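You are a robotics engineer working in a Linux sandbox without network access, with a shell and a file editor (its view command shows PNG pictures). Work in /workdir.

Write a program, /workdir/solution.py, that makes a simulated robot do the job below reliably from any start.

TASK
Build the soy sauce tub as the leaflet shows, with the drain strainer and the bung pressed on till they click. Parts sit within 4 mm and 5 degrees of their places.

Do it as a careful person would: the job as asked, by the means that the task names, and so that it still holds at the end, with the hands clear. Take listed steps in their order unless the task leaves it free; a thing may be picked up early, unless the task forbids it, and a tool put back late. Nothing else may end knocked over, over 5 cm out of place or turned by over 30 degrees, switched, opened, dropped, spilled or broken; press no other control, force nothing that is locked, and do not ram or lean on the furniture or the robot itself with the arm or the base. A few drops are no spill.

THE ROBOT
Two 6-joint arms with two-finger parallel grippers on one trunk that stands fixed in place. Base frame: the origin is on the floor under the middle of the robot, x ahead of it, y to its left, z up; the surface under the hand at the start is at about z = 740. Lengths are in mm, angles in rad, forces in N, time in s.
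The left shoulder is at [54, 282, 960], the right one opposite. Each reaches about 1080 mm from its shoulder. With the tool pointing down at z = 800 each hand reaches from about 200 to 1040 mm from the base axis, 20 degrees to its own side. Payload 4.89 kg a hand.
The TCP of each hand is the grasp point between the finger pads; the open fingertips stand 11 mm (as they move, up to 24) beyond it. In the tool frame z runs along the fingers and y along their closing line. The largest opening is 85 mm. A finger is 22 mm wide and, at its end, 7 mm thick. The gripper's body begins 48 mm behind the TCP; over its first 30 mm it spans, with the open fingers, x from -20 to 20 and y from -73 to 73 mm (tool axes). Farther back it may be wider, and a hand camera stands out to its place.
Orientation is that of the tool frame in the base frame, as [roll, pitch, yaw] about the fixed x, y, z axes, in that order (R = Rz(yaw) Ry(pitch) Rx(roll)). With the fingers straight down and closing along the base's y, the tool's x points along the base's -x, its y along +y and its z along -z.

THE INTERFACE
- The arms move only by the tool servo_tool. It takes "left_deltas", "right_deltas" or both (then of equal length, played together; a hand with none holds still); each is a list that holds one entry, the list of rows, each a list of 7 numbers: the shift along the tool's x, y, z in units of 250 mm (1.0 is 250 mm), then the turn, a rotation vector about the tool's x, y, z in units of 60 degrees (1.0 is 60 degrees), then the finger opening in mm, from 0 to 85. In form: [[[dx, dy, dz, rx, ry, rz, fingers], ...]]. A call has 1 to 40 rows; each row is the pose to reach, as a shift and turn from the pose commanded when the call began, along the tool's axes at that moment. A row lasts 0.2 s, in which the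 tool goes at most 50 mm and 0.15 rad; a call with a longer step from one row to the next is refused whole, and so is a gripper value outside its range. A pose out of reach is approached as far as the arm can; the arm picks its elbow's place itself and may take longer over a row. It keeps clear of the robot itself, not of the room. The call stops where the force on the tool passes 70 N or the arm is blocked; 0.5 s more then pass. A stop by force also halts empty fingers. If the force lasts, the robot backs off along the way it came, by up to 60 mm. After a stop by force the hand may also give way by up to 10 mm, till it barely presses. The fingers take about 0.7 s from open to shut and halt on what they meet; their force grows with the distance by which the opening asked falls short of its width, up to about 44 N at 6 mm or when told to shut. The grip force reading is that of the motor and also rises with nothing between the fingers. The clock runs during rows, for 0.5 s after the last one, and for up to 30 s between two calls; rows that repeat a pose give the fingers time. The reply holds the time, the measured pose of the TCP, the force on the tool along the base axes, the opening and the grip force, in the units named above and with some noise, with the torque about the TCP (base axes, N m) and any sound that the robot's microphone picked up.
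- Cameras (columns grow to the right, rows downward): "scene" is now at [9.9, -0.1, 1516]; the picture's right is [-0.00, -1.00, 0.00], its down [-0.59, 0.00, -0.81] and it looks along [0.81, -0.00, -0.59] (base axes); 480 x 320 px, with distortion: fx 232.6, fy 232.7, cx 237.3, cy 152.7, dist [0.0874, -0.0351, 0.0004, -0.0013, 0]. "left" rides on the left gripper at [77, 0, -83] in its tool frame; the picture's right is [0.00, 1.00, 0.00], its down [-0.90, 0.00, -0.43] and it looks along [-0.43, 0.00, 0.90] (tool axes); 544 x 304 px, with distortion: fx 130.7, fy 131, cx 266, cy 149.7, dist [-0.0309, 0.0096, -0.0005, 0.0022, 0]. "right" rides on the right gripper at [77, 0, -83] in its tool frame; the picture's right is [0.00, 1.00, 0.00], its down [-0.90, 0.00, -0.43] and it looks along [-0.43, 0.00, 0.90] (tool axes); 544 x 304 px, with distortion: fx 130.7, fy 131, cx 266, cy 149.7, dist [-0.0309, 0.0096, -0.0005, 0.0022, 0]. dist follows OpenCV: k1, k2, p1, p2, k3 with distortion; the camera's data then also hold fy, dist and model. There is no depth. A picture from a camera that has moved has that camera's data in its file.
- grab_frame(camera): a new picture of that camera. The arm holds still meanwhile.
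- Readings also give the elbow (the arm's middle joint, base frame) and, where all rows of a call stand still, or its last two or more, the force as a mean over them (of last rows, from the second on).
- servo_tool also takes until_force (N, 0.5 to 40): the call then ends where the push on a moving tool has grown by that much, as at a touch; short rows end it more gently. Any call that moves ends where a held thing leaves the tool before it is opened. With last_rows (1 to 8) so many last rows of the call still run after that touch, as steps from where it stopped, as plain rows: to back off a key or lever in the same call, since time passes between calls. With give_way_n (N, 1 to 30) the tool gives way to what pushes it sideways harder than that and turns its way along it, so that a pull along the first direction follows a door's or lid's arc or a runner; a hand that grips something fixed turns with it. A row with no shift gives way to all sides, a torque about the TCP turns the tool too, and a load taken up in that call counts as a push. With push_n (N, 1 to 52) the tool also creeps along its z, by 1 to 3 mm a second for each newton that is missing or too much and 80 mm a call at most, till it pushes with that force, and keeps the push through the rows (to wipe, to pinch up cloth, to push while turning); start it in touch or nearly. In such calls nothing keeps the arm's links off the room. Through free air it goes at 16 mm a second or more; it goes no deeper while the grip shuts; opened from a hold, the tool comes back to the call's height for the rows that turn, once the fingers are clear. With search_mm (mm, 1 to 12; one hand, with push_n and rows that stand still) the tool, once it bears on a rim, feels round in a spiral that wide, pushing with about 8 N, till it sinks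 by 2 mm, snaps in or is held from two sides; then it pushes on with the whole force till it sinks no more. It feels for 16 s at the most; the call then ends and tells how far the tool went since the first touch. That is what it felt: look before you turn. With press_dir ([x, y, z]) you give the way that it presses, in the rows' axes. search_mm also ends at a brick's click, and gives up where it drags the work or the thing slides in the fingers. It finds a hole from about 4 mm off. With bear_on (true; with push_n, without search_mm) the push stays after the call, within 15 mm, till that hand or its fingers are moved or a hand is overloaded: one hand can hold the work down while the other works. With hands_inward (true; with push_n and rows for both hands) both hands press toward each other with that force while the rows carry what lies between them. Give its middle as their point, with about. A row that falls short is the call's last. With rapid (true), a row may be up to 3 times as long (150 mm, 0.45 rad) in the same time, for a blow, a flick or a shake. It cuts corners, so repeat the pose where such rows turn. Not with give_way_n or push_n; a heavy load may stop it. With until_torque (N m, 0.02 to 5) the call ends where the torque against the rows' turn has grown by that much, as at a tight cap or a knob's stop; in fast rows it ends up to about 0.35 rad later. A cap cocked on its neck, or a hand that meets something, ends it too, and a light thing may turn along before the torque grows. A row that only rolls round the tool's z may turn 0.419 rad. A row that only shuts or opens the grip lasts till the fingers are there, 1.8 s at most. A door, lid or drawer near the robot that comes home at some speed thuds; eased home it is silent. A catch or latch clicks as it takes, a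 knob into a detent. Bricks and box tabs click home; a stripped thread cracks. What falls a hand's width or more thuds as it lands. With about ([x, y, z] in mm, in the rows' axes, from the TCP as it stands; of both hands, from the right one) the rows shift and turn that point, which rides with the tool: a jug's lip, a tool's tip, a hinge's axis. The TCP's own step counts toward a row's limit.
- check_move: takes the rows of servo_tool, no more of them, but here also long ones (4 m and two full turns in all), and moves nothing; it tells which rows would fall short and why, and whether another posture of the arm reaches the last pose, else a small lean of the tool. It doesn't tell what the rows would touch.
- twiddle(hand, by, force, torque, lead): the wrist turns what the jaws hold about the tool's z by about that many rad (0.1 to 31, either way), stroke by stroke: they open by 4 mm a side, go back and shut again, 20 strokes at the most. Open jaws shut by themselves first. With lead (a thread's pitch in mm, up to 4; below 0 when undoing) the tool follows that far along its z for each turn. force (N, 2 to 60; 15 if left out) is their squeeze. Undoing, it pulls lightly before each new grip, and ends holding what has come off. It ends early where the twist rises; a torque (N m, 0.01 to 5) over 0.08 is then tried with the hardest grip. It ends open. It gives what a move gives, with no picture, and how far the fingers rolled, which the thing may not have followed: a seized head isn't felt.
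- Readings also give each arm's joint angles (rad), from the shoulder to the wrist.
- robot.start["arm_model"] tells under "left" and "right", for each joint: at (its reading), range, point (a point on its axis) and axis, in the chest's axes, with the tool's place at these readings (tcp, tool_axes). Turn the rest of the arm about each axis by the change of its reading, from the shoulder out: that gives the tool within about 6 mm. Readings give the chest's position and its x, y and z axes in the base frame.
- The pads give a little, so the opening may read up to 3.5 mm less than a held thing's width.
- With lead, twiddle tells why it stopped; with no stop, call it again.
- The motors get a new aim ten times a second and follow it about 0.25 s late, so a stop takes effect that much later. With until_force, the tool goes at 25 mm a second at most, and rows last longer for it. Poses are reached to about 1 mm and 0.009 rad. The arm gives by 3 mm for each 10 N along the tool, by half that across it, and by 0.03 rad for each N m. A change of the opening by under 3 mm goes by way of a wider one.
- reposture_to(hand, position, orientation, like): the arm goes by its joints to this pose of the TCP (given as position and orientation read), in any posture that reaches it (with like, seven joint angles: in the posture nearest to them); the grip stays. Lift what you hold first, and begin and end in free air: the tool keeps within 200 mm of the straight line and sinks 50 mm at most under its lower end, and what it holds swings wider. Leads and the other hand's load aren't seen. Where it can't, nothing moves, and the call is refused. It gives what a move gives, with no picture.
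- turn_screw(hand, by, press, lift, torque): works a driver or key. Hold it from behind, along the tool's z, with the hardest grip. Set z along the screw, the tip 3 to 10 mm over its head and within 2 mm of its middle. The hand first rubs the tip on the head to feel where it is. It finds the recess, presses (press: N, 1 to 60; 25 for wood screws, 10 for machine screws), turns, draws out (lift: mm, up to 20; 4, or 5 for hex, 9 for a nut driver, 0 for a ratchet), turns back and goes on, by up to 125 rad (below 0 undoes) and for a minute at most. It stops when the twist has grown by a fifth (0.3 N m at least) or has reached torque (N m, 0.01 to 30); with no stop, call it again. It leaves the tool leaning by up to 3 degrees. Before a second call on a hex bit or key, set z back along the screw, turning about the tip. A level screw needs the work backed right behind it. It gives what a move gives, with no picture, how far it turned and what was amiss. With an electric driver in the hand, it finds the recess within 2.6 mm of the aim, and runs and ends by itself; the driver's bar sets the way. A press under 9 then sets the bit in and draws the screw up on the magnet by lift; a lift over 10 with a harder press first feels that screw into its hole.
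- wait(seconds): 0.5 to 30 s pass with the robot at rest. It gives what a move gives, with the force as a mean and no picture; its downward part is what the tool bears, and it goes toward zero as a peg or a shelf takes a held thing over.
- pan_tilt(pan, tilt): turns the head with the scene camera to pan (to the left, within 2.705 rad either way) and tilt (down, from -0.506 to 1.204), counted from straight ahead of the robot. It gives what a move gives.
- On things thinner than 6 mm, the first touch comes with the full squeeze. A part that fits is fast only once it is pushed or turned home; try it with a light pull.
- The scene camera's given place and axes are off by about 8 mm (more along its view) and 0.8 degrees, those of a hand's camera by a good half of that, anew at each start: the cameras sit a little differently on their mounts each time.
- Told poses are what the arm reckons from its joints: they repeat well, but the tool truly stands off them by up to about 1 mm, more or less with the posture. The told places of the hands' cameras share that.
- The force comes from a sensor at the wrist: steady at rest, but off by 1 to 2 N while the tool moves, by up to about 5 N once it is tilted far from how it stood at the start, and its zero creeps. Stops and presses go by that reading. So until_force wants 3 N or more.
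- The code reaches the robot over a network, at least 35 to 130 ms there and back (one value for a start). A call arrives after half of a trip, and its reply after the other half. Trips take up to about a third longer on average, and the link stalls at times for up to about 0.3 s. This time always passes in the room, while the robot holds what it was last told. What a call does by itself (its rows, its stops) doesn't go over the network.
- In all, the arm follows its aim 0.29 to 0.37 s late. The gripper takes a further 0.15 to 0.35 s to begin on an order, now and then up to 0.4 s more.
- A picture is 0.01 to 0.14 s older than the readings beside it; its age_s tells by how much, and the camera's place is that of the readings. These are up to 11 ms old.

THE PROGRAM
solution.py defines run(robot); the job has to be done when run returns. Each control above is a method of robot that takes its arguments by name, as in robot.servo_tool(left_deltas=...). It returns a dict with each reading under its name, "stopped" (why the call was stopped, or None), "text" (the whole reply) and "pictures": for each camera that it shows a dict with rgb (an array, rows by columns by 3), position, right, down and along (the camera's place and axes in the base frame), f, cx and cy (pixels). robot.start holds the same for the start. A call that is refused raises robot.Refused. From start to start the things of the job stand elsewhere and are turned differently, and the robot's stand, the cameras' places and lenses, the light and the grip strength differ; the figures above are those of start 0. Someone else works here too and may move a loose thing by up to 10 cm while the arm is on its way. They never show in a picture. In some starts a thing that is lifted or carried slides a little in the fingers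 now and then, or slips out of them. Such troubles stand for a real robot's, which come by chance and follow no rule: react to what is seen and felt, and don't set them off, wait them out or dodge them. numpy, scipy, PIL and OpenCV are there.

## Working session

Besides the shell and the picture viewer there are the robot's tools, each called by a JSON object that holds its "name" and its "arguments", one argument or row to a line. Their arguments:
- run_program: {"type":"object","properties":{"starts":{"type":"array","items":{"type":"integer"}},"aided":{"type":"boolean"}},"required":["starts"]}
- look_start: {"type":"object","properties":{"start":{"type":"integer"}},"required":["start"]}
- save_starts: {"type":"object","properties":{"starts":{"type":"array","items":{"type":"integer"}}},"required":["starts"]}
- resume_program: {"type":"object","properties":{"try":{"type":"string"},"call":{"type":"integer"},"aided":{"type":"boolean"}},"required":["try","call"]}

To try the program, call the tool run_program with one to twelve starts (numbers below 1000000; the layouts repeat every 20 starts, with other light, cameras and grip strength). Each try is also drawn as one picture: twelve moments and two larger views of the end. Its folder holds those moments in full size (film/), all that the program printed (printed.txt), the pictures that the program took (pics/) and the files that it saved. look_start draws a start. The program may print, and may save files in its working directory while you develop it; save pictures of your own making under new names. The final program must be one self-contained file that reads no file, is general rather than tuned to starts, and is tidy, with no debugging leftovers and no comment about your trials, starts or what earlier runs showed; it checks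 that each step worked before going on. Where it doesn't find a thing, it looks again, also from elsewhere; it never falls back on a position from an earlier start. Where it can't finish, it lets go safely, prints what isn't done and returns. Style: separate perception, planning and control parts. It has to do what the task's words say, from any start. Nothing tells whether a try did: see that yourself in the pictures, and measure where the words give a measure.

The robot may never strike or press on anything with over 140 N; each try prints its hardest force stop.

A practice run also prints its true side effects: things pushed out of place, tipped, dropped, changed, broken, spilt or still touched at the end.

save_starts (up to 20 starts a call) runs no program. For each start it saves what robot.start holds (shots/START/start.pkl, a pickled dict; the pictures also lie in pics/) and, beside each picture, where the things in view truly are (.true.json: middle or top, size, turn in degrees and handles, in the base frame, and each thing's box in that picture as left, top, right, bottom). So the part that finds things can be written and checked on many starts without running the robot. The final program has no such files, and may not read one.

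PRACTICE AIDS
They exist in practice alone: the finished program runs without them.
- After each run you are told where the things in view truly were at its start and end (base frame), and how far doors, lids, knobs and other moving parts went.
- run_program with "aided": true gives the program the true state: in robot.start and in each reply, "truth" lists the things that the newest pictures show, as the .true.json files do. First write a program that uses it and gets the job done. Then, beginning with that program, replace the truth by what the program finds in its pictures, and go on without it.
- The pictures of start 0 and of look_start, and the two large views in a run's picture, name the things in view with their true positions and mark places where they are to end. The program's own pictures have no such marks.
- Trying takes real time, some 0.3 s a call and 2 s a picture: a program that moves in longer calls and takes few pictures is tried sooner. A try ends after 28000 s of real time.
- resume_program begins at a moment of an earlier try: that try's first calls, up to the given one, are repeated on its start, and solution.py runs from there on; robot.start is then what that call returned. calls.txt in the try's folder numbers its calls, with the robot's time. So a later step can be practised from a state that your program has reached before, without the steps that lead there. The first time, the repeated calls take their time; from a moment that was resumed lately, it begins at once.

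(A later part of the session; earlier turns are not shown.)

```bash
cd /workdir; sed -n 400,700p src/c_see.py
```

```text
        cross = np.float32(block.offsets + normals @ step[:3, 3])[:, None, None] / rates
        enter, leave = np.where(rates < 0, cross, 0).max(0), np.where(rates > 0, cross, 3000).min(0)
        front[window] = (enter < leave) & (enter < self.depths[window])
        self.depths[window] = np.where(front[window], enter, self.depths[window])
        return front

    def locate(self, points):
        """For points in the camera's frame: their pixels, as complex numbers and as an index, and which show."""
        depth = np.maximum(points[..., 2], 1)
        x, y = (points[..., k] / depth * self.lens[k, k] + self.lens[k, 2] for k in (0, 1))
        column, row = np.clip(x, 0, self.size[0] - 1), np.clip(y, 0, self.size[1] - 1)
        index = row.astype(np.int32) * int(self.size[0]) + column.astype(np.int32)
        return x + 1j * y, index, (column == x) & (row == y) & (depth > 20) & (depth < self.depths.take(index) + 3)

    def colour_odds(self, poses, points):
        """The odds at the points of a body in each of the poses, 0 where they don't show, and which show."""
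        _, index, seen = self.locate(apply_all(np.float32(self.to_camera @ poses), np.float32(points)))
        return self.odds.take(index) * seen, seen

    def edge_match(self, poses, shape, chosen):
        """For each of the poses: how well the chosen edge points of the shape lie on edges, and how many show."""
        steps, points = np.float32(self.to_camera @ poses), np.float32(shape.points[chosen])
        pixels, index, seen = self.locate(apply_all(steps, points))
        along = self.locate(apply_all(steps, points + np.float32(shape.tangents[chosen])))[0] - pixels
        eyes = -np.einsum("nij,ni->nj", steps[:, :3, :3], steps[:, :3, 3])
        seen &= np.any([eyes @ normals.T > np.sum(normals * points, 1)
                        for normals in (shape.first[chosen], shape.second[chosen])], 0)
        match = (self.edges.take(index) * np.conj(along) ** 2).real / (np.abs(along) ** 2 + 1e-3)
        return np.sum(match * seen, 1), np.sum(seen, 1)


class Hunt:
    """The search for a part that may lie in any way."""

    def __init__(self, kind, views, bench):
        self.kind, self.views, self.room, self.solids = kind, views, bench.room(), bench.solids()
        self.clues = [Clues(view, kind.colour, bench.things) for view in views]
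        self.random = np.random.default_rng(len(views))
        self.body, self.skin = scattered(kind.core, 20), scattered(kind.skin, 60)
        self.edge_points = self.random.permutation(np.flatnonzero(~kind.shape.smooth))[:90]

    def odds(self, poses, points):
        odds, seen = np.sum([clue.colour_odds(poses, points) for clue in self.clues], 0)
        return (odds - 0.3) / (seen + 1)

    def gaps(self, poses):
        """How high the part would float in these poses."""
        return self.room.spare(apply_all(poses, self.skin), -2).min(1)

    def scores(self, poses):
        match, seen = np.sum([clue.edge_match(poses, self.kind.shape, self.edge_points) for clue in self.clues], 0)
        gaps = self.gaps(poses)
        return (self.odds(poses, self.body).mean(1) + 2 * match / (seen + 30)
                - np.clip(np.maximum(gaps - 5, -3 - gaps) / 40, 0, 1))

    def settled(self, poses, share):
        some = self.random.random(len(poses)) < share
        poses[some, 2, 3] -= self.gaps(poses[some])
        return poses

    def draw(self, area, count):
        """Random poses, most of them about level, in which the part covers a spot that has its colour."""
        random = self.random
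        spots = np.mgrid[area[0]:area[1]:4, area[2]:area[3]:4, :1].reshape(3, -1).T.astype(float)
        spots[:, 2] = -self.room.spare(spots, -2)
        spots = np.vstack([spots + (0, 0, height) for height in (5, 14, 28, 50, 80) if height < self.kind.shape.radius + 15])
        weights = np.exp(5 * self.odds(np.eye(4)[None], spots)[0])
        turns = (Rotation.from_rotvec(random.normal(0, (1, 1, 0), (count, 3)) * random.choice((0, 0.25, 1), (count, 1)))
                 * Rotation.from_rotvec(random.normal(0, (0, 0, 10), (count, 3)))
                 * Rotation.create_group("O")[random.integers(24, size=count)])
        poses = np.tile(np.eye(4), (count, 1, 1))
        poses[:, :3, :3] = turns.as_matrix()
        poses[:, :3, 3] = random.choice(spots, count, p=weights / weights.sum()) - turns.apply(random.choice(self.body, count))
        return self.settled(poses, 0.8)

    def climb(self, poses):
        """Lets ever fewer of the poses try ever smaller random steps; gives the last ones, best first."""
        scores, middle = self.scores(poses), self.kind.middle
        radius = np.linalg.norm(self.skin - middle, axis=1).max()
        for keep, step in zip((2000, 1200, 700, 400, 250, 150, 100, 80, 60), (8, 8, 6, 5, 4, 3, 2, 1.5, 1)):
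            order = np.argsort(-scores)[:keep]
            poses, scores = poses[order], scores[order]
            for _ in range(max(4, 3000 // keep)):
                sizes = step * self.random.normal(0, 1, (keep, 6)) * (self.random.random((keep, 6)) < 0.5)
                moved = poses.copy()
                moved[:, :3, :3] = Rotation.from_rotvec(sizes[:, 3:] / radius).as_matrix() @ poses[:, :3, :3]
                moved[:, :3, 3] += sizes[:, :3] + (poses - moved)[:, :3, :3] @ middle
                tried = self.scores(self.settled(moved, 0.4))
                poses[tried > scores], scores = moved[tried > scores], np.maximum(scores, tried)
        return poses[np.argsort(-scores)]

    def best(self, area):
        """The best fit within the area, of the likeliest poses and of those that look much like them."""
        kind, poses, guesses = self.kind, self.draw(area, 40000), []
        for pose in self.climb(poses[np.argsort(-self.odds(poses, self.body).mean(1))[:4000]]):
            if len(guesses) < 3 * len(kind.flips) and not any(kind.is_alike(pose, guess, 6, 20) for guess in guesses):
                guesses += [pose @ flip for flip in kind.flips]
        fits = [fit_shape(kind.shape, nearest_views(self.views, middle, 4), pose, (3, 3, 3, 6, 6, 6), (3, 2, 1.5, 1.5),
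                          self.solids, shift(*middle)) for pose in guesses for middle in [apply(pose, kind.middle)]]
        scores = self.scores(np.array([fit.pose for fit in fits]))
        merits = scores / 2 + [fit.support for fit in fits]
        self.log = [(merits[k], scores[k], fits[k].support, fits[k].pose) for k in np.argsort(-merits)]
        best = np.argmax(merits)
        return Fit(fits[best].pose, fits[best].support * np.clip(scores[best] / 0.7, 0, 1))


class Bench:
    """What is known of the things on the table."""

    AREA = (580, 990, -640, 520)
    SURE = 0.5

    def __init__(self):
        self.things, self.missed = [], []

    def the(self, kind):
        return next((thing for thing in self.things if thing.kind is kind), None)

    def loose(self, kind):
        return [thing for thing in self.things if thing.kind is kind and thing.step is None]

    def missing(self):
        return [kind for kind, count in PARTS.items() if sum(thing.kind is kind for thing in self.things) < count]

    def solids(self, without=None):
        return [(thing.kind.shape, thing.pose) for thing in self.things if thing is not without]

    def room(self, without=None):
        return Room(self.solids(without))

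    def wary_room(self):
        """The room with space for a stray part on and beside all that is known."""
        room = Room(self.solids(), TRAY + 50)
        room.heights = cv2.dilate(room.heights, np.ones((81, 81), np.uint8)) + 60
        return room

    def put(self, kind, pose):
        """Notes the tub or a tray at that pose, with all that it carries."""
        fixture = self.the(kind)
        if fixture is None:
            self.things.append(Thing(kind, pose))
            return
        for thing in self.things:
            if thing.on is kind:
                thing.pose = pose @ inverse(fixture.pose) @ thing.pose
        fixture.pose = pose

    def check(self, kind, views):
        """Refines the pose of the tub or a tray as these pictures' arm reckons it; tells whether they show it."""
        fixture = self.the(kind)
        level = upright(*fixture.pose[:2, 3], TABLE, heading(fixture.pose))
        for spread, reaches in (((2, 2, 1, 0.2, 0.2, 0.8), (3, 2, 1.5)), ((8, 8, 1, 0.2, 0.2, 3), (8, 5, 3, 1.5))):
            fit = fit_shape(kind.shape, views, level, spread, reaches, self.solids(fixture))
            note(kind.name[:3], fit.support, difference(level, fit.pose))
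            if fit.support >= self.SURE:
                self.put(kind, fit.pose)
                return True
        return False

    def find_tub(self, views):
        """The best fit of the tub bottom, with room for the errors of a camera that isn't calibrated."""
        fits = [fit_shape(TUB.shape, nearest_views(views, pose[:3, 3], 1), pose, (20, 20, 20, 2, 2, 8), (6, 3, 1.5))
                for _, pose in propose(TUB.shape, TUB.colour, shift(z=TABLE), 360, views, self.AREA, 3)]
        best = best_of(fits)
        return Fit(face_front(nearest_views(views, best.pose[:3, 3], 1), best.pose).pose, best.support)

    def find_tray(self, kind, views):
        """The best fit of a tray that faces the robot. The stave tray's edges are taken to be hidden by a full rack."""
        fits, others = [], self.solids()
        for _, found in propose(BOARD, PINE, shift(z=TABLE), 180, views, self.AREA, 5):
            pose = upright(*found[:3, 3], wrapped(heading(found), 180))
            if all(np.linalg.norm(thing.middle - pose[:3, 3]) > 250 for thing in self.things if thing.kind in TRAYS):
                staves = [(STAVE.shape, place) for place in rack_places(pose) if kind is STAVE_TRAY]
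                fits.append(fit_shape(kind.shape, nearest_views(views, pose[:3, 3] + (0, 0, 300), 4, False), pose,
                                      (5, 5, 1, 0, 0, 2), (4, 2.5, 1.5), others + staves))
        note("tray", np.array([fit.support for fit in fits]) * 100)
        return best_of(fits)

    def follow(self, kind, views):
        """Finds the tub or a tray anew, as far as the pictures show it: it may have been moved."""
        fixture, fits = self.the(kind), []
        near = nearest_views(views, fixture.middle, 4, within=380)
        if not near:
            return
        shape, symmetry, yaw = (TUB.shape, 360, heading(fixture.pose)) if kind is TUB else (BOARD, 180, 0)
        found = propose(shape, kind.colour, shift(z=TABLE), symmetry, near, around(fixture.pose[:2, 3], 120), 4)
        for _, pose in [(0, fixture.pose)] + found:
            pose = upright(*pose[:2, 3], TABLE, yaw + wrapped(heading(pose) - yaw, 180))
            load = [(thing.kind.shape, pose @ inverse(fixture.pose) @ thing.pose if thing.on is kind else thing.pose)
                    for thing in self.things if thing is not fixture]
            fits.append(fit_shape(kind.shape, near, pose, (4, 4, 1, 0, 0, 2), (4, 2.5, 1.5), load))
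        fits[0].support += 0.05
        note("follow", kind.name, np.array([fit.support for fit in fits]) * 100, difference(fixture.pose, best_of(fits).pose))
        if best_of(fits).support > 0.6:
            self.put(kind, best_of(fits).pose)

    def review(self, views):
        """Forgets the loose parts that the pictures don't bear out, and gives them back."""
        gone = []
        for thing in [thing for kind in PARTS for thing in self.loose(kind)]:
            fit = self.refit(thing, nearest_views(views, thing.middle, 3, within=330))
            if fit.count > 40 and (fit.support < 0.4 or not thing.kind.is_alike(thing.pose, fit.pose, 5, 6)):
                note("gone", thing.kind.name, thing.middle, fit.support, fit.count, difference(thing.pose, fit.pose))
                gone.append(thing)
        self.things = [thing for thing in self.things if thing not in gone]
        return gone

    def refit(self, thing, views):
        """Fits a loose part near where it was last seen."""
        askew = not thing.stands
        return examine(thing.kind, thing.pose, views, self.solids(thing),
                       (2, 2, 0.3, askew, askew, 0 if thing.racked else 2), 0.45)

    def sits(self, thing, views):
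        """Whether the pictures show a part on the place where it has been put. For one that another part goes
        into, notes where in its play it sits."""
        play = {SPIGOT: (2, 0.5, 0.5, 1, 1, 1), LID: (2, 2, 1, 1, 1, 4), BUNG: (2, 2, 1, 1, 1, 0)}
        fit = fit_shape(thing.kind.shape, views, thing.pose, play.get(thing.kind, np.ones(6)), (3, 3, 2, 1.5),
                        self.solids(thing))
        note("after", thing.kind.name, fit.support, fit.count, difference(thing.pose, fit.pose))
        if fit.support < 0.45 or not thing.kind.is_alike(thing.pose, fit.pose, 4, 4):
            return False
        if thing.kind in (SPIGOT, LID):
            thing.pose = thing.pose @ shift(*difference(thing.pose, fit.pose)[:2])
        return True

    def stock_rack(self, views):
        """Adds the staves that the pictures show at the evenly spaced places in the grooves."""
        staves = [Thing(STAVE, pose, STAVE_TRAY) for pose in rack_places(self.the(STAVE_TRAY).pose)
                  if not any(clash(STAVE, pose, STAVE.shape, stave.pose) for stave in self.loose(STAVE))]
        self.things += staves
        for stave in staves:
            fit = examine(STAVE, stave.pose, nearest_views(views, stave.middle, 4), self.solids(stave),
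                          (0.5, 2, 0.5, 0, 0, 0))
            note("rack", fit.support, difference(stave.pose, fit.pose))
            if fit.support < 0.4:
                self.things.remove(stave)
            elif abs(difference(stave.pose, fit.pose)[1]) > 3:
                stave.pose = fit.pose

    def find(self, kind, views, area=AREA):
        """The best fit of a part that stands as it is laid out, on a tray or the table, and isn't known yet."""
        solids, room, fits = self.solids(), self.room(), []
        for level in (TRAY, TABLE):
            for _, pose in propose(kind.shape, kind.colour, raised(kind.laid_out, level), kind.symmetry, views, area, 6):
                near = nearest_views(views, apply(pose, kind.middle), 6)
                if (colour_match(kind, pose, near, solids) > 0.3
                        and not any(clash(kind, raised(pose, 2), *solid) for solid in solids)):
                    fit = examine(kind, pose, near[:3], solids)
                    if room.bears(apply(fit.pose, kind.skin)):
                        fits.append(fit)
        return best_of(fits)

    def identify(self, kind, views, area, hints):
        """The best fit of a missing part, however it lies. hints are poses in which it may well be; they and an
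        upright pose are preferred where they fit about as well. It counts for less where a pick came to nothing."""
        free = Hunt(kind, views, self).best(area)
        if kind in HOOPS and tilt(free.pose) > 90:
            free.pose = free.pose @ shift(z=2 * kind.middle[2]) @ turn(x=180)
        if tilt(free.pose) < 10:
            level = upright(*free.pose[:3, 3], heading(free.pose))
            hints = hints + [raised(level, -self.room().spare(apply(level, kind.skin), -2).min())]
        fits = [examine(kind, pose, nearest_views(views, apply(pose, kind.middle), 4), self.solids(), (2, 2, 0.5, 0, 0, 2))
                for pose in hints]
        hinted = best_of(fit for fit in fits if fit.count > 40)
        note("identify", kind.name, "free", free.support, apply(free.pose, kind.middle), tilt(free.pose), "hints", np.array([fit.support for fit in fits]) * 100)
        best = hinted if hinted.support > max(free.support - 0.06, 0) else free
        best.support *= 0.9 ** sum(thing.kind is kind and np.linalg.norm(thing.middle - apply(best.pose, kind.middle)) < 12
                                   for thing in self.missed)
        return best

    def add(self, kind, pose):
        """Notes a loose part, and the tray that it lies on. A stave that stands in a groove is in line with it."""
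        thing = Thing(kind, pose)
        for tray in map(self.the, TRAYS):
            local = inverse(tray.pose) @ pose
            if np.all(np.abs(apply(local, kind.middle)[:2]) < (165, 145)):
                thing.on = tray.kind
            for groove in GROOVES:
                place = upright(groove, local[1, 3], GROOVE_TOP, 180 * round(heading(local) / 180))
                if kind is STAVE and thing.on is tray.kind is STAVE_TRAY and kind.is_alike(local, place, 4, 6):
                    thing.pose = tray.pose @ place
        self.things.append(thing)
        return thing
```

```bash
cd /workdir; cat src/d_plan.py src/e_arm.py
```

```text
# ======================================================================================================
# Planning
# ======================================================================================================

class Stuck(Exception):
    """The job cannot go on."""


class Reach:
    """What one arm can reach, from the lengths of its links."""

    WRIST, HEEL, OFFSET, MOST_STRETCH, MOST_ROLL = 242.0, 100.0, 134.0, 806.0, 166.0

    def __init__(self, side):
        self.sign = 1 if side == "left" else -1
        self.root = np.array([60.0, 420.0 * self.sign, 960.0])

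    def _wrist(self, positions, pointing):
        """The wrist's middle, the normal of the arm's plane and the axis of the wrist's middle joint."""
        wrist = positions - self.WRIST * pointing
        x, y, _ = (wrist - self.root).T
        swing = np.arctan2(y, x) + self.sign * np.arcsin(self.OFFSET / np.maximum(np.hypot(x, y), self.OFFSET))
        across = np.stack([-np.sin(swing), np.cos(swing), 0 * swing], -1)
        return wrist, across, unit(np.cross(pointing, across))

    def posture(self, poses):
        """For each pose: the arm's stretch, the last joint's roll, and points in the wrist and forearm."""
        pointing = poses[:, :3, 2]
        wrist, across, axis = self._wrist(poses[:, :3, 3], pointing)
        heel = wrist - self.HEEL * axis
        forearm = heel + self.sign * self.OFFSET * across
        stretch = np.linalg.norm(forearm - self.root, axis=1)
        stretch[(np.abs(np.sum(pointing * across, 1)) > 0.93) | (stretch < 250)] = np.inf
        roll = np.degrees(np.arctan2(np.sum(poses[:, :3, 1] * axis, 1), -np.sum(poses[:, :3, 0] * axis, 1)))
        return stretch, roll, np.stack([wrist, heel, forearm, 0.8 * forearm + 0.2 * self.root], 1)

    def strain(self, poses):
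        """A cost that grows toward the limits of the arm and is infinite beyond them."""
        stretch, roll, _ = self.posture(poses)
        cost = np.maximum(np.minimum(stretch, 1e4) - 760, 0) / 3 + np.maximum(np.abs(roll) - 140, 0) / 3
        return np.where((stretch < self.MOST_STRETCH) & (np.abs(roll) < self.MOST_ROLL), cost, np.inf)

    def eased(self, pose, most=12):
        """The pose, leant about the fingertips toward the shoulder by as little as brings it within reach."""
        tips = apply(pose, (0, 0, 20))
        axis = unit(np.cross(tips - self.root, (0, 0, 1)))
        leant = np.array([shift(*tips) @ turn(*angle * axis) @ shift(*-tips) @ pose for angle in range(most + 1)])
        return leant[np.argmax(self.posture(leant)[0] < self.MOST_STRETCH - 1)]

    def poses(self, positions, pointing, roll):
        """Tool poses from where the TCP is, where the fingers point and the last joint's roll."""
        axis, roll = self._wrist(positions, pointing)[2], np.radians(roll)[:, None]
        x = -np.cos(roll) * axis - np.sin(roll) * np.cross(pointing, axis)
        poses = np.tile(np.eye(4), (len(x), 1, 1))
        poses[:, :3] = np.stack([x, np.cross(pointing, x), pointing, positions], -1)
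        return poses

    def between(self, start, end, shares):
        """Poses on the straight way from start to end, with the last joint kept within its range."""
        shares = np.asarray(shares, float)
        first, last = self.posture(np.array([start, end]))[1]
        return self.poses(start[:3, 3] + np.outer(shares, end[:3, 3] - start[:3, 3]),
                          unit(start[:3, 2] + np.outer(shares, end[:3, 2] - start[:3, 2])),
                          first + shares * (last - first))

    def extent(self, start, end):
        """The length of that way, and the angle by which the tool turns on it."""
        poses = self.between(start, end, np.linspace(0, 1, 9))
        turns = Rotation.from_matrix(poses[:-1, :3, :3].transpose(0, 2, 1) @ poses[1:, :3, :3]).magnitude()
        return np.linalg.norm(end[:3, 3] - start[:3, 3]), 8 * np.degrees(turns.max())

    def leg(self, start, end, step):
        """That way as rows that start and end gently."""
        length, angle = self.extent(start, end)
        rows = max(length / step, angle / 8.2)
        speeds = np.ones(1) if rows < 0.5 else np.r_[0.5, np.ones(int(np.ceil(rows)) - 1), 0.5]
        return self.between(start, end, np.cumsum(speeds) / speeds.sum())


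class Room:
    """How high everything on the table stands, in cells of 1 mm."""

    CORNER, SIZE, LEAFLET = np.array([400.0, -700.0]), np.array([800, 1400]), 975.0

    def __init__(self, things, floor=TABLE):
        """things are (shape, pose); behind them all the leaflet leans back."""
        slope = TABLE + 1.73 * (np.arange(self.SIZE[0]) + self.CORNER[0] - self.LEAFLET)
        self.heights = np.repeat(np.clip(slope, floor, 1010).astype(np.float32)[:, None], self.SIZE[1], 1)
        self.grown = {}
        for shape, pose in things:
            for block in shape.blocks:
                self._add(block, shift(*-self.CORNER) @ pose)

    def _add(self, block, pose):
        corners, normals = apply(pose, np.vstack([block.low, block.high])), block.normals @ pose[:3, :3].T
        low, high = np.clip([corners[:, :2].min(0), corners[:, :2].max(0) + 2], 0, self.SIZE - 1).astype(int)
        patch = self.heights[low[0]:high[0] + 1, low[1]:high[1] + 1]
        outline = cv2.convexHull(np.round(16 * (corners[:, :2] - low)[:, ::-1]).astype(np.int32))
        covered = cv2.fillConvexPoly(np.zeros(patch.shape, np.uint8), outline, 1, shift=4) > 0
        x, y = (np.arange(low[k], high[k] + 1) - pose[k, 3] for k in (0, 1))
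        upward = normals[:, 2] > 0.2
        tops = [(offset - normal[0] * x[:, None] - normal[1] * y) / normal[2]
                for normal, offset in zip(normals[upward], block.offsets[upward])]
        np.maximum(patch, pose[2, 3] + np.min(tops, 0), out=patch, where=covered, casting="unsafe")

    def spare(self, points, margin):
        """How high the points are above whatever stands within the margin of them; a margin below 0 shrinks it."""
        if margin not in self.grown:
            kernel = cv2.getStructuringElement(cv2.MORPH_ELLIPSE if margin < 8 else cv2.MORPH_RECT,
                                               (2 * abs(margin) + 1,) * 2)
            self.grown[margin] = (cv2.dilate if margin >= 0 else cv2.erode)(self.heights, kernel)
        cells = np.clip((points[..., :2] - self.CORNER + 0.5).astype(int), 0, self.SIZE - 1)
        return points[..., 2] - self.grown[margin][cells[..., 0], cells[..., 1]]

    def bears(self, skin):
        """Whether a part with this skin would rest on something: it neither floats nor sinks in."""
        return self.spare(skin, 3).min() < 3.5 and np.mean(self.spare(skin, -3) < -3.5) < 0.02

    def clear(self, poses, skin, margin, above=1):
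        """For each pose, whether the skin stays that far above all that stands within the margin of it."""
        poses = np.reshape(poses, (-1, 4, 4))
        return np.concatenate([self.spare(apply_all(some, skin), margin).min(1, initial=np.inf) >= above
                               for some in np.array_split(poses, 1 + len(poses) // 100)])

    def allows(self, reach, poses, skin, margin, above=None):
        """Whether the arm reaches all these poses, with the skin that far from everything."""
        poses = np.reshape(poses, (-1, 4, 4))
        return (np.isfinite(reach.strain(poses)).all() and self.spare(reach.posture(poses)[2], 55).min() >= 68
                and self.clear(poses, skin, margin, margin if above is None else above).all())


def plan_route(reach, room, start, goal, skin):
    """Stations of a free way from start to goal: straight up, across and straight down. None if there is none."""
    def stations(pose, margin):
        lifted = [pose] + [reach.eased(raised(pose, height), height // 10)
                           for height in (15, 30, 50, 75, 105, 140, 180, 230, 290)]
        return [pose for pose in lifted if room.allows(reach, pose, skin, margin)]

    def is_free(first, second, margin):
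        length, angle = reach.extent(first, second)
        shares = np.linspace(0, 1, 3 + int((length + 2.5 * angle) / 12))
        return all(room.allows(reach, reach.between(first, second, part), skin, margin)
                   for part in (shares[::4], shares))

    def length(way):
        return np.linalg.norm(np.diff([pose[:3, 3] for pose in way], axis=0), axis=1).sum()

    for margin in (12, 6):
        ways = []
        for first, last in itertools.product(stations(start, margin), stations(goal, margin)):
            ways.append([start, first, last, goal])
            middle = reach.between(first, last, [0.5])[0]
            for back, up in ((0, 60), (90, 20), (180, 60)):
                ways.append([start, first, shift(-back, 0, up) @ middle, last, goal])
        ways.sort(key=lambda way: length(way) + 60 * len(way))
        for way in ways[:12] + ways[12::len(ways) // 30 + 1]:
            if all(is_free(*pair, margin) for pair in zip(way[1:-2], way[2:-1])):
                return [pose for before, pose in zip(way, way[1:]) if not np.allclose(before, pose)]
    return None


def plan_look(reach, room, skin, point, distance, roll=0.0, lean=0, origin=CAMERA):
    """A free pose with the point that far ahead of the origin, a place on the hand; None if there is none.

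    The hand leans back toward its shoulder by `lean`, or by as much more as it needs to get there.
    """
    outward = unit((point - reach.root) * [1, 1, 0])
    for more, farther in itertools.product(range(0, 45, 5), (0, 20, 45, 80, 125)):
        angle = np.radians(lean + more)
        pointing = np.sin(angle) * outward - [0, 0, np.cos(angle)]
        pose = reach.poses((point - (distance + farther) * pointing)[None], pointing[None], [roll])[0]
        pose = pose @ shift(*-origin[:3])
        if room.allows(reach, pose, skin, 12) and reach.strain(pose[None])[0] < 12:
            return pose
    return None


class Step:
    """One part's way into a seat.

    It ends at one of the places, which are in the frame of the thing of the kind `on`. The hand brings the part
    to the entry, which lies `aside` from the mouth of the seat, then to the mouth, and pushes it in by `depth`
    along `way`, with one of the forces after the other. Where it meets the rim, the hand feels round with the
    force `feel`. The part is in once the hand is within `slack` of its place; the hand may go on `beyond` that.
    A hoop is let go `slide` above its place. neighbours are the sides of a stave on which others stand.
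    """

    def __init__(self, name, kind, on, places, depth, forces, way=(0, 0, -1), aside=(0, 0, 6), feel=5, slack=3.2,
                 beyond=8.0, slide=0.0, clicks=False, neighbours=()):
        self.name, self.kind, self.on, self.depth, self.forces = name, kind, on, depth, forces
        self.places = np.array([place @ turn(z=angle) for place in places for angle in range(0, 360, kind.symmetry or 15)])
        self.way, self.aside, self.feel, self.slack = np.array(way, float), np.array(aside, float), feel, slack
        self.beyond, self.slide, self.clicks, self.neighbours = beyond, slide, clicks, neighbours
        self.fixture = TUB if on in PARTS else on

    def base(self, bench):
        return bench.the(self.on).pose if self.on else np.eye(4)

    def stations(self, bench, places):
        """The poses above those places at the entry, at the mouth and where the hand lets go."""
        end = np.array([0, 0, self.slide])
        mouth = end - (self.depth + 3) * self.way
        return [self.base(bench) @ shift(*offset) @ places for offset in (mouth + self.aside, mouth, end)]


def stave_steps(angles):
    """Each stave comes in from the side where no neighbour stands yet, the last one from outside."""
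    steps, taken = [], set()
    for angle in angles:
        left, right = (angle + 30) % 360 in taken, (angle - 30) % 360 in taken
        aside = apply(turn(z=angle), (30, 0, 6) if left and right else (4, 18 * (right - left), 6))
        steps.append(Step(f"stave {len(steps) + 1}", STAVE, TUB, [slot_pose(angle)], 14, (10, 16), aside=aside, slack=4,
                          neighbours=[1] * left + [-1] * right))
        taken.add(angle % 360)
    return steps


def hoop_step(kind, seat, overlap):
    """A hoop comes in high, since it may droop, and is let go once it is round the staves' tops by the overlap."""
    return Step(kind.name, kind, TUB, [shift(z=DRUM_TOP + seat)], overlap, (4,), aside=(0, 0, 40), feel=0, beyond=0,
                slide=STAVE_TOP - seat - overlap)


LEAFLET = [
    Step("drain strainer", STRAINER, TUB, [shift(z=DRUM_TOP)], 9, (9, 15, 25), clicks=True),
    Step("drip dish", DISH, TUB, [shift(DISH_PLACE, 0, BOARD_TOP + 2)], 4, (4, 7), slack=2.6),
    Step("spigot", SPIGOT, TUB, [shift(-DRUM_RADIUS, 0, SPIGOT_HEIGHT)], 30, (3,), (1, 0, 0), (-8, 0, 0), 3, 5.5, 1.5),
    Step("spigot key", KEY, SPIGOT, [shift(-20, 0, 9)], 18, (5, 8), feel=3),
    *stave_steps((0, -30, -60, -90, 30, 60, 90, 120, 150, 240, 210, 180)),
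    hoop_step(BROAD_HOOP, 0, 7),
    hoop_step(NARROW_HOOP, STAVE_STEP, 4),
    Step("lid", LID, TUB, [shift(z=DRUM_TOP + STAVE_TOP)], 6, (5, 8)),
    Step("bung", BUNG, LID, [shift(z=8)], 12, (9, 15, 25), clicks=True),
]


FREE_SPOTS = [upright(x, y, TABLE, yaw) for x in (690, 790) for y in (-555, 455) for yaw in range(0, 360, 45)]


def laying_down(kind, rest, doubt=0):
    """The step that lays a part on a free spot of the table; in the hand, it may hang lower or higher by `doubt`."""
    return Step("the table", kind, None, [spot @ rest for spot in FREE_SPOTS], 0, (4,), aside=(0, 0, 10 + doubt), feel=0,
                slack=6 + doubt, beyond=8 + doubt)


def stages(kind):
    """Steps that set a fallen part down to be gripped anew, the most useful first."""
    steps = [laying_down(kind, rest) for rest in kind.rests]
    if kind is STAVE:
        places = [upright(x, y, GROOVE_TOP, yaw) for x in GROOVES for y in range(-120, 121, 12) for yaw in (0, 180)]
        steps.insert(0, Step("a groove", kind, STAVE_TRAY, places, 14, (6, 9), slack=4))
    return steps


class Carry:
    """A plan for one part: the arm, its grip with the tool's pose in the part's frame, and the step's place."""

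    def __init__(self, arm, thing, grip, tool, step, place):
        self.arm, self.thing, self.grip, self.tool, self.step, self.place = arm, thing, grip, tool, step, place
        self.stood = thing.stands and grip in thing.kind.grips

    def stations(self, bench):
        return self.step.stations(bench, self.place @ self.tool)

    def skin(self):
        """The hand with the part, and for a hoop also where it would be if it drooped."""
        kind = self.thing.kind
        part = apply(inverse(self.tool), kind.skin)
        drooped = [apply(droop(part.mean(0), 18), part)] if kind in HOOPS else []
        return np.vstack([hand_skin(self.grip.width), part, *drooped])

    def hover(self):
        """The pose from which the part is looked at, with the fingertips just above it."""
        pick = self.thing.pose @ self.tool
        lowest = apply(pick, hand_skin(self.grip.opening))[:, 2].min()
        return self.arm.reach.eased(raised(pick, apply(self.thing.pose, self.thing.kind.skin)[:, 2].max() + 14 - lowest))


MARGINS = ((5, 0), (2, 4), (1, 10))


def posture_costs(reach, poses, cleared):
    """The cost of standing at these poses and of the way from there to the cleared ones."""
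    lean = np.degrees(np.arccos(np.clip(-poses[:, 2, 2], -1, 1)))
    return np.where(lean < 76, lean / 4, np.inf) + reach.strain(poses) + reach.strain(cleared)


def pick_costs(arm, thing, grip, rooms=None):
    """What each of the grip's tool poses costs at the thing. rooms are the room with the thing and without it."""
    picks = thing.pose @ grip.tools
    costs = grip.costs + posture_costs(arm.reach, picks, shift(z=45) @ picks)
    costs += np.abs(arm.reach.posture(picks)[1] - arm.reach.posture(arm.aim[None])[1]) / 40
    costs += 0.1 * max(0, -arm.reach.sign * thing.pose[1, 3])
    for steps in (inverse(failed) @ picks for failed in arm.failed_picks):
        costs += 25 * ((np.linalg.norm(steps[:, :3, 3], axis=1) < 25) & (np.trace(steps, axis1=1, axis2=2) > 3.85))
    if rooms:
        unsettled = np.flatnonzero(np.isfinite(costs))
        unsettled = unsettled[rooms[0].clear(picks[unsettled], hand_skin(grip.opening), 1)]
        skin, penalties = np.vstack([hand_skin(grip.opening), hand_skin(grip.width)]), np.full(len(costs), np.inf)
        for margin, penalty in MARGINS:
            clear = rooms[1].clear(picks[unsettled], skin, margin)
            penalties[unsettled[clear]], unsettled = penalty, unsettled[~clear]
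        costs += penalties
    return costs


def carry_options(arm, bench, thing, grip, step, costs):
    """The ways in which the arm reaches one of the step's places with that grip, cheapest first: their costs,
    the tool's poses in the part's frame and the places. costs are those of the picks."""
    tools, costs = grip.tools[np.isfinite(costs)], costs[np.isfinite(costs)]
    entries, _, ends = (poses.reshape(-1, 4, 4) for poses in step.stations(bench, step.places[:, None] @ tools))
    rolls = np.tile(arm.reach.posture(thing.pose @ tools)[1], len(step.places)) - arm.reach.posture(ends)[1]
    costs = np.tile(costs, len(step.places)) + posture_costs(arm.reach, ends, entries) + np.abs(rolls) / 40
    order = np.argsort(costs)[:np.isfinite(costs).sum()]
    return costs[order], tools[order % max(len(tools), 1)], step.places[order // max(len(tools), 1)]


def burdens(arms, bench, staves, later_steps):
    """For each of the staves: the least that the later steps cost with the others, if it is used now."""
    def least_cost(arm, stave, step):
        costs, tools, _ = carry_options(arm, bench, stave, *STAVE.grips, step, pick_costs(arm, stave, *STAVE.grips))
        return costs[np.all(np.outer(tools[:, 1, 2], step.neighbours) > -0.2, 1)].min(initial=300)

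    costs = np.array([[min(least_cost(arm, stave, step) for arm in arms) for step in later_steps] for stave in staves])
    others = [np.delete(costs, index, 0) for index in range(len(staves))]
    return [table[linear_sum_assignment(table)].sum() for table in others]


def plan_carry(arms, bench, things, step, grips, later_steps=(), leads_on=lambda pose: True):
    """The easiest carry of one of the things to a place of the step, with the hand clear of everything on the
    way. leads_on tells whether the job can go on with the part at that place."""
    room, room_without, trials = bench.room(), functools.lru_cache(2)(bench.room), []
    at_place = room_without(things[0]) if len(things) == 1 else room
    for thing, burden in zip(things, burdens(arms, bench, things, later_steps)):
        for arm, grip in itertools.product(arms, grips):
            costs, tools, places = carry_options(arm, bench, thing, grip, step,
                                                 pick_costs(arm, thing, grip, (room, room_without(thing))))
            ends = step.stations(bench, places[:4000] @ tools[:4000])[2]
            for k in np.flatnonzero(at_place.clear(ends, hand_skin(grip.release, 4), 1))[:1500 // len(grips)]:
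                carry = Carry(arm, thing, grip, tools[k], step, places[k])
                trials += [(costs[k] + 2 * penalty + burden, margin, carry) for margin, penalty in MARGINS]
    refused, dead_ends = set(), []
    for _, margin, carry in sorted(trials, key=lambda trial: trial[0]):
        reach, grip, (entry, mouth, end) = carry.arm.reach, carry.grip, carry.stations(bench)
        part = end @ inverse(carry.tool)
        if (carry in refused or any(step.kind.is_alike(part, pose) for pose in dead_ends)
                or not at_place.allows(reach, end, hand_skin(grip.release), margin, 1)
                or not at_place.allows(reach, [mouth, blend(mouth, entry, 0.5), entry], hand_skin(grip.width), margin, 1)
                or step not in LEAFLET and not at_place.clear(mouth @ inverse(carry.tool), step.kind.skin, 6).all()):
            continue
        if (Room([(step.kind.shape, part)]).clear(end, hand_skin(grip.release), 1).all()
                and plan_route(reach, room_without(carry.thing), carry.thing.pose @ carry.tool, entry, carry.skin())
                and plan_route(reach, room, carry.arm.aim, carry.hover(), hand_skin(grip.opening))):
            if leads_on(part):
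                return carry
            dead_ends.append(part)
        refused.add(carry)
        if len(refused) > 30 or len(dead_ends) > 5:
            break
    return None


def plan_rescue(arms, bench, thing, step, ways_round):
    """The first carry of the few that bring a fallen part to its step's place, by way of some of those stages."""
    carry = plan_carry(arms, bench, [thing], step, thing.kind.all_grips)
    for index, stage in enumerate(ways_round):
        carry = carry or plan_carry(
            arms, bench, [thing], stage, thing.kind.all_grips,
            leads_on=lambda pose: plan_rescue(arms, bench, Thing(thing.kind, pose), step, ways_round[:index]))
    return carry


def plan_clearing(arms, bench, thing):
    """A carry that takes a part out of a tight place with any grip at all and lays it down as flat as it can."""
    kind = thing.kind
    if any(np.linalg.norm((thing.middle - spot[:3, 3])[:2]) < 25 for spot in FREE_SPOTS):
        return None
    grips = kind.all_grips + rough_grips(kind, thing.pose)
    rests = [kind.resting(turn(*lean) @ thing.pose) for lean in ((0, 0), (30, 0), (-30, 0), (0, 30), (0, -30))]
    rests.sort(key=lambda rest: apply(rest, kind.middle)[2])
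    return next(filter(None, (plan_carry(arms, bench, [thing], laying_down(kind, rest, 25), grips) for rest in rests)), None)


def plan_step(arms, bench, step, later_steps):
    """The next carry toward the step. A fallen part comes first, as it may be in the way of the others."""
    things = bench.loose(step.kind)
    standing, fallen = [thing for thing in things if thing.stands], [thing for thing in things if not thing.stands]
    plans = itertools.chain(
        (plan_rescue(arms, bench, thing, step, stages(step.kind)) for thing in fallen),
        (plan_clearing(arms, bench, thing) for thing in fallen),
        (plan_carry(arms, bench, standing, step, step.kind.grips, later_steps) for _ in standing[:1]),
        (plan_rescue(arms, bench, thing, step, stages(step.kind)[:1]) for thing in standing),
        (plan_clearing(arms, bench, thing) for thing in standing))
    return next(filter(None, plans), None)


# ======================================================================================================
# Control
# ======================================================================================================

class Arm:
    """One arm: the pose it was last told to take (aim), and what it reads."""

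    def __init__(self, robot, side, sounds):
        self.robot, self.side, self.sounds = robot, side, sounds
        self.camera, self.failed_picks = Camera(), []
        self.read(robot.start)
        self.aim, self.reach = self.pose, Reach(side)
        self.opening = float(np.clip(self.gap, 0, 85))

    def listen(self, reply):
        for heard in re.findall(r"heard: (.*)", reply["text"]):
            self.sounds += re.findall(r"\w+", heard)
            note("heard", heard)
        return reply

    def read(self, reply):
        self.reply = self.listen(reply)
        self.pose = shift(*reply[self.side + "_position"])
        self.pose[:3, :3] = Rotation.from_euler("xyz", reply[self.side + "_orientation"]).as_matrix()
        self.force = np.array(reply[self.side + "_force"])
        self.gap = reply[self.side + "_finger_gap"]

    def rows(self, poses):
        steps = [difference(self.aim, pose) for pose in poses]
        return [[*(step[:3] / 250).tolist(), *(step[3:] / 60).tolist(), float(self.opening)] for step in steps]

    def send(self, poses, **options):
        """Plays one row for each pose; tells whether the call ran to its end."""
        self.read(self.robot.servo_tool(**{self.side + "_deltas": [self.rows(poses)]}, **options))
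        finished = self.reply["stopped"] is None
        note_stop(self)
        travel = np.linalg.norm(difference(self.aim, poses[-1]))
        resting = len(poses) > 1 and poses[-1] is poses[-2]
        if not finished or "push_n" in options:
            self.aim = self.pose
        else:
            self.aim = blend(poses[-1], self.pose, min(1.0, travel / 40) if resting else 0.0)
        return finished

    def follow(self, poses, **options):
        """Plays any number of rows, in as few calls as the interface allows."""
        poses = list(poses)
        while poses:
            count = 1
            while count < min(len(poses), 40) and np.linalg.norm(difference(self.aim, poses[count])[3:]) < 160:
                count += 1
            if not self.send(poses[:count], **options):
                return False
            poses = poses[count:]
        return True

    def move(self, *goals, step=48.0, rest=0, **options):
        """Goes straight from goal to goal, by at most `step` mm a row."""
        poses = [self.aim]
        for goal in goals:
            poses += list(self.reach.leg(poses[-1], goal, step))
        return self.follow(poses[1:] + poses[-1:] * rest, **options)

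    def set_fingers(self, opening):
        self.opening = opening
        self.send([self.aim] * 2)

    def set_down(self):
        """Lowers what the hand holds till it touches something."""
        self.move(raised(self.aim, TABLE - self.aim[2, 3]), step=5, until_force=4)

    def wait(self, seconds):
        self.read(self.robot.wait(seconds=seconds))

    def look(self):
        self.seen = self.listen(self.robot.grab_frame(camera=self.side))
        picture = self.seen["pictures"][self.side]
        keep_view(self, picture)
        return View(picture, self.pose, self.gap, self.camera)
```

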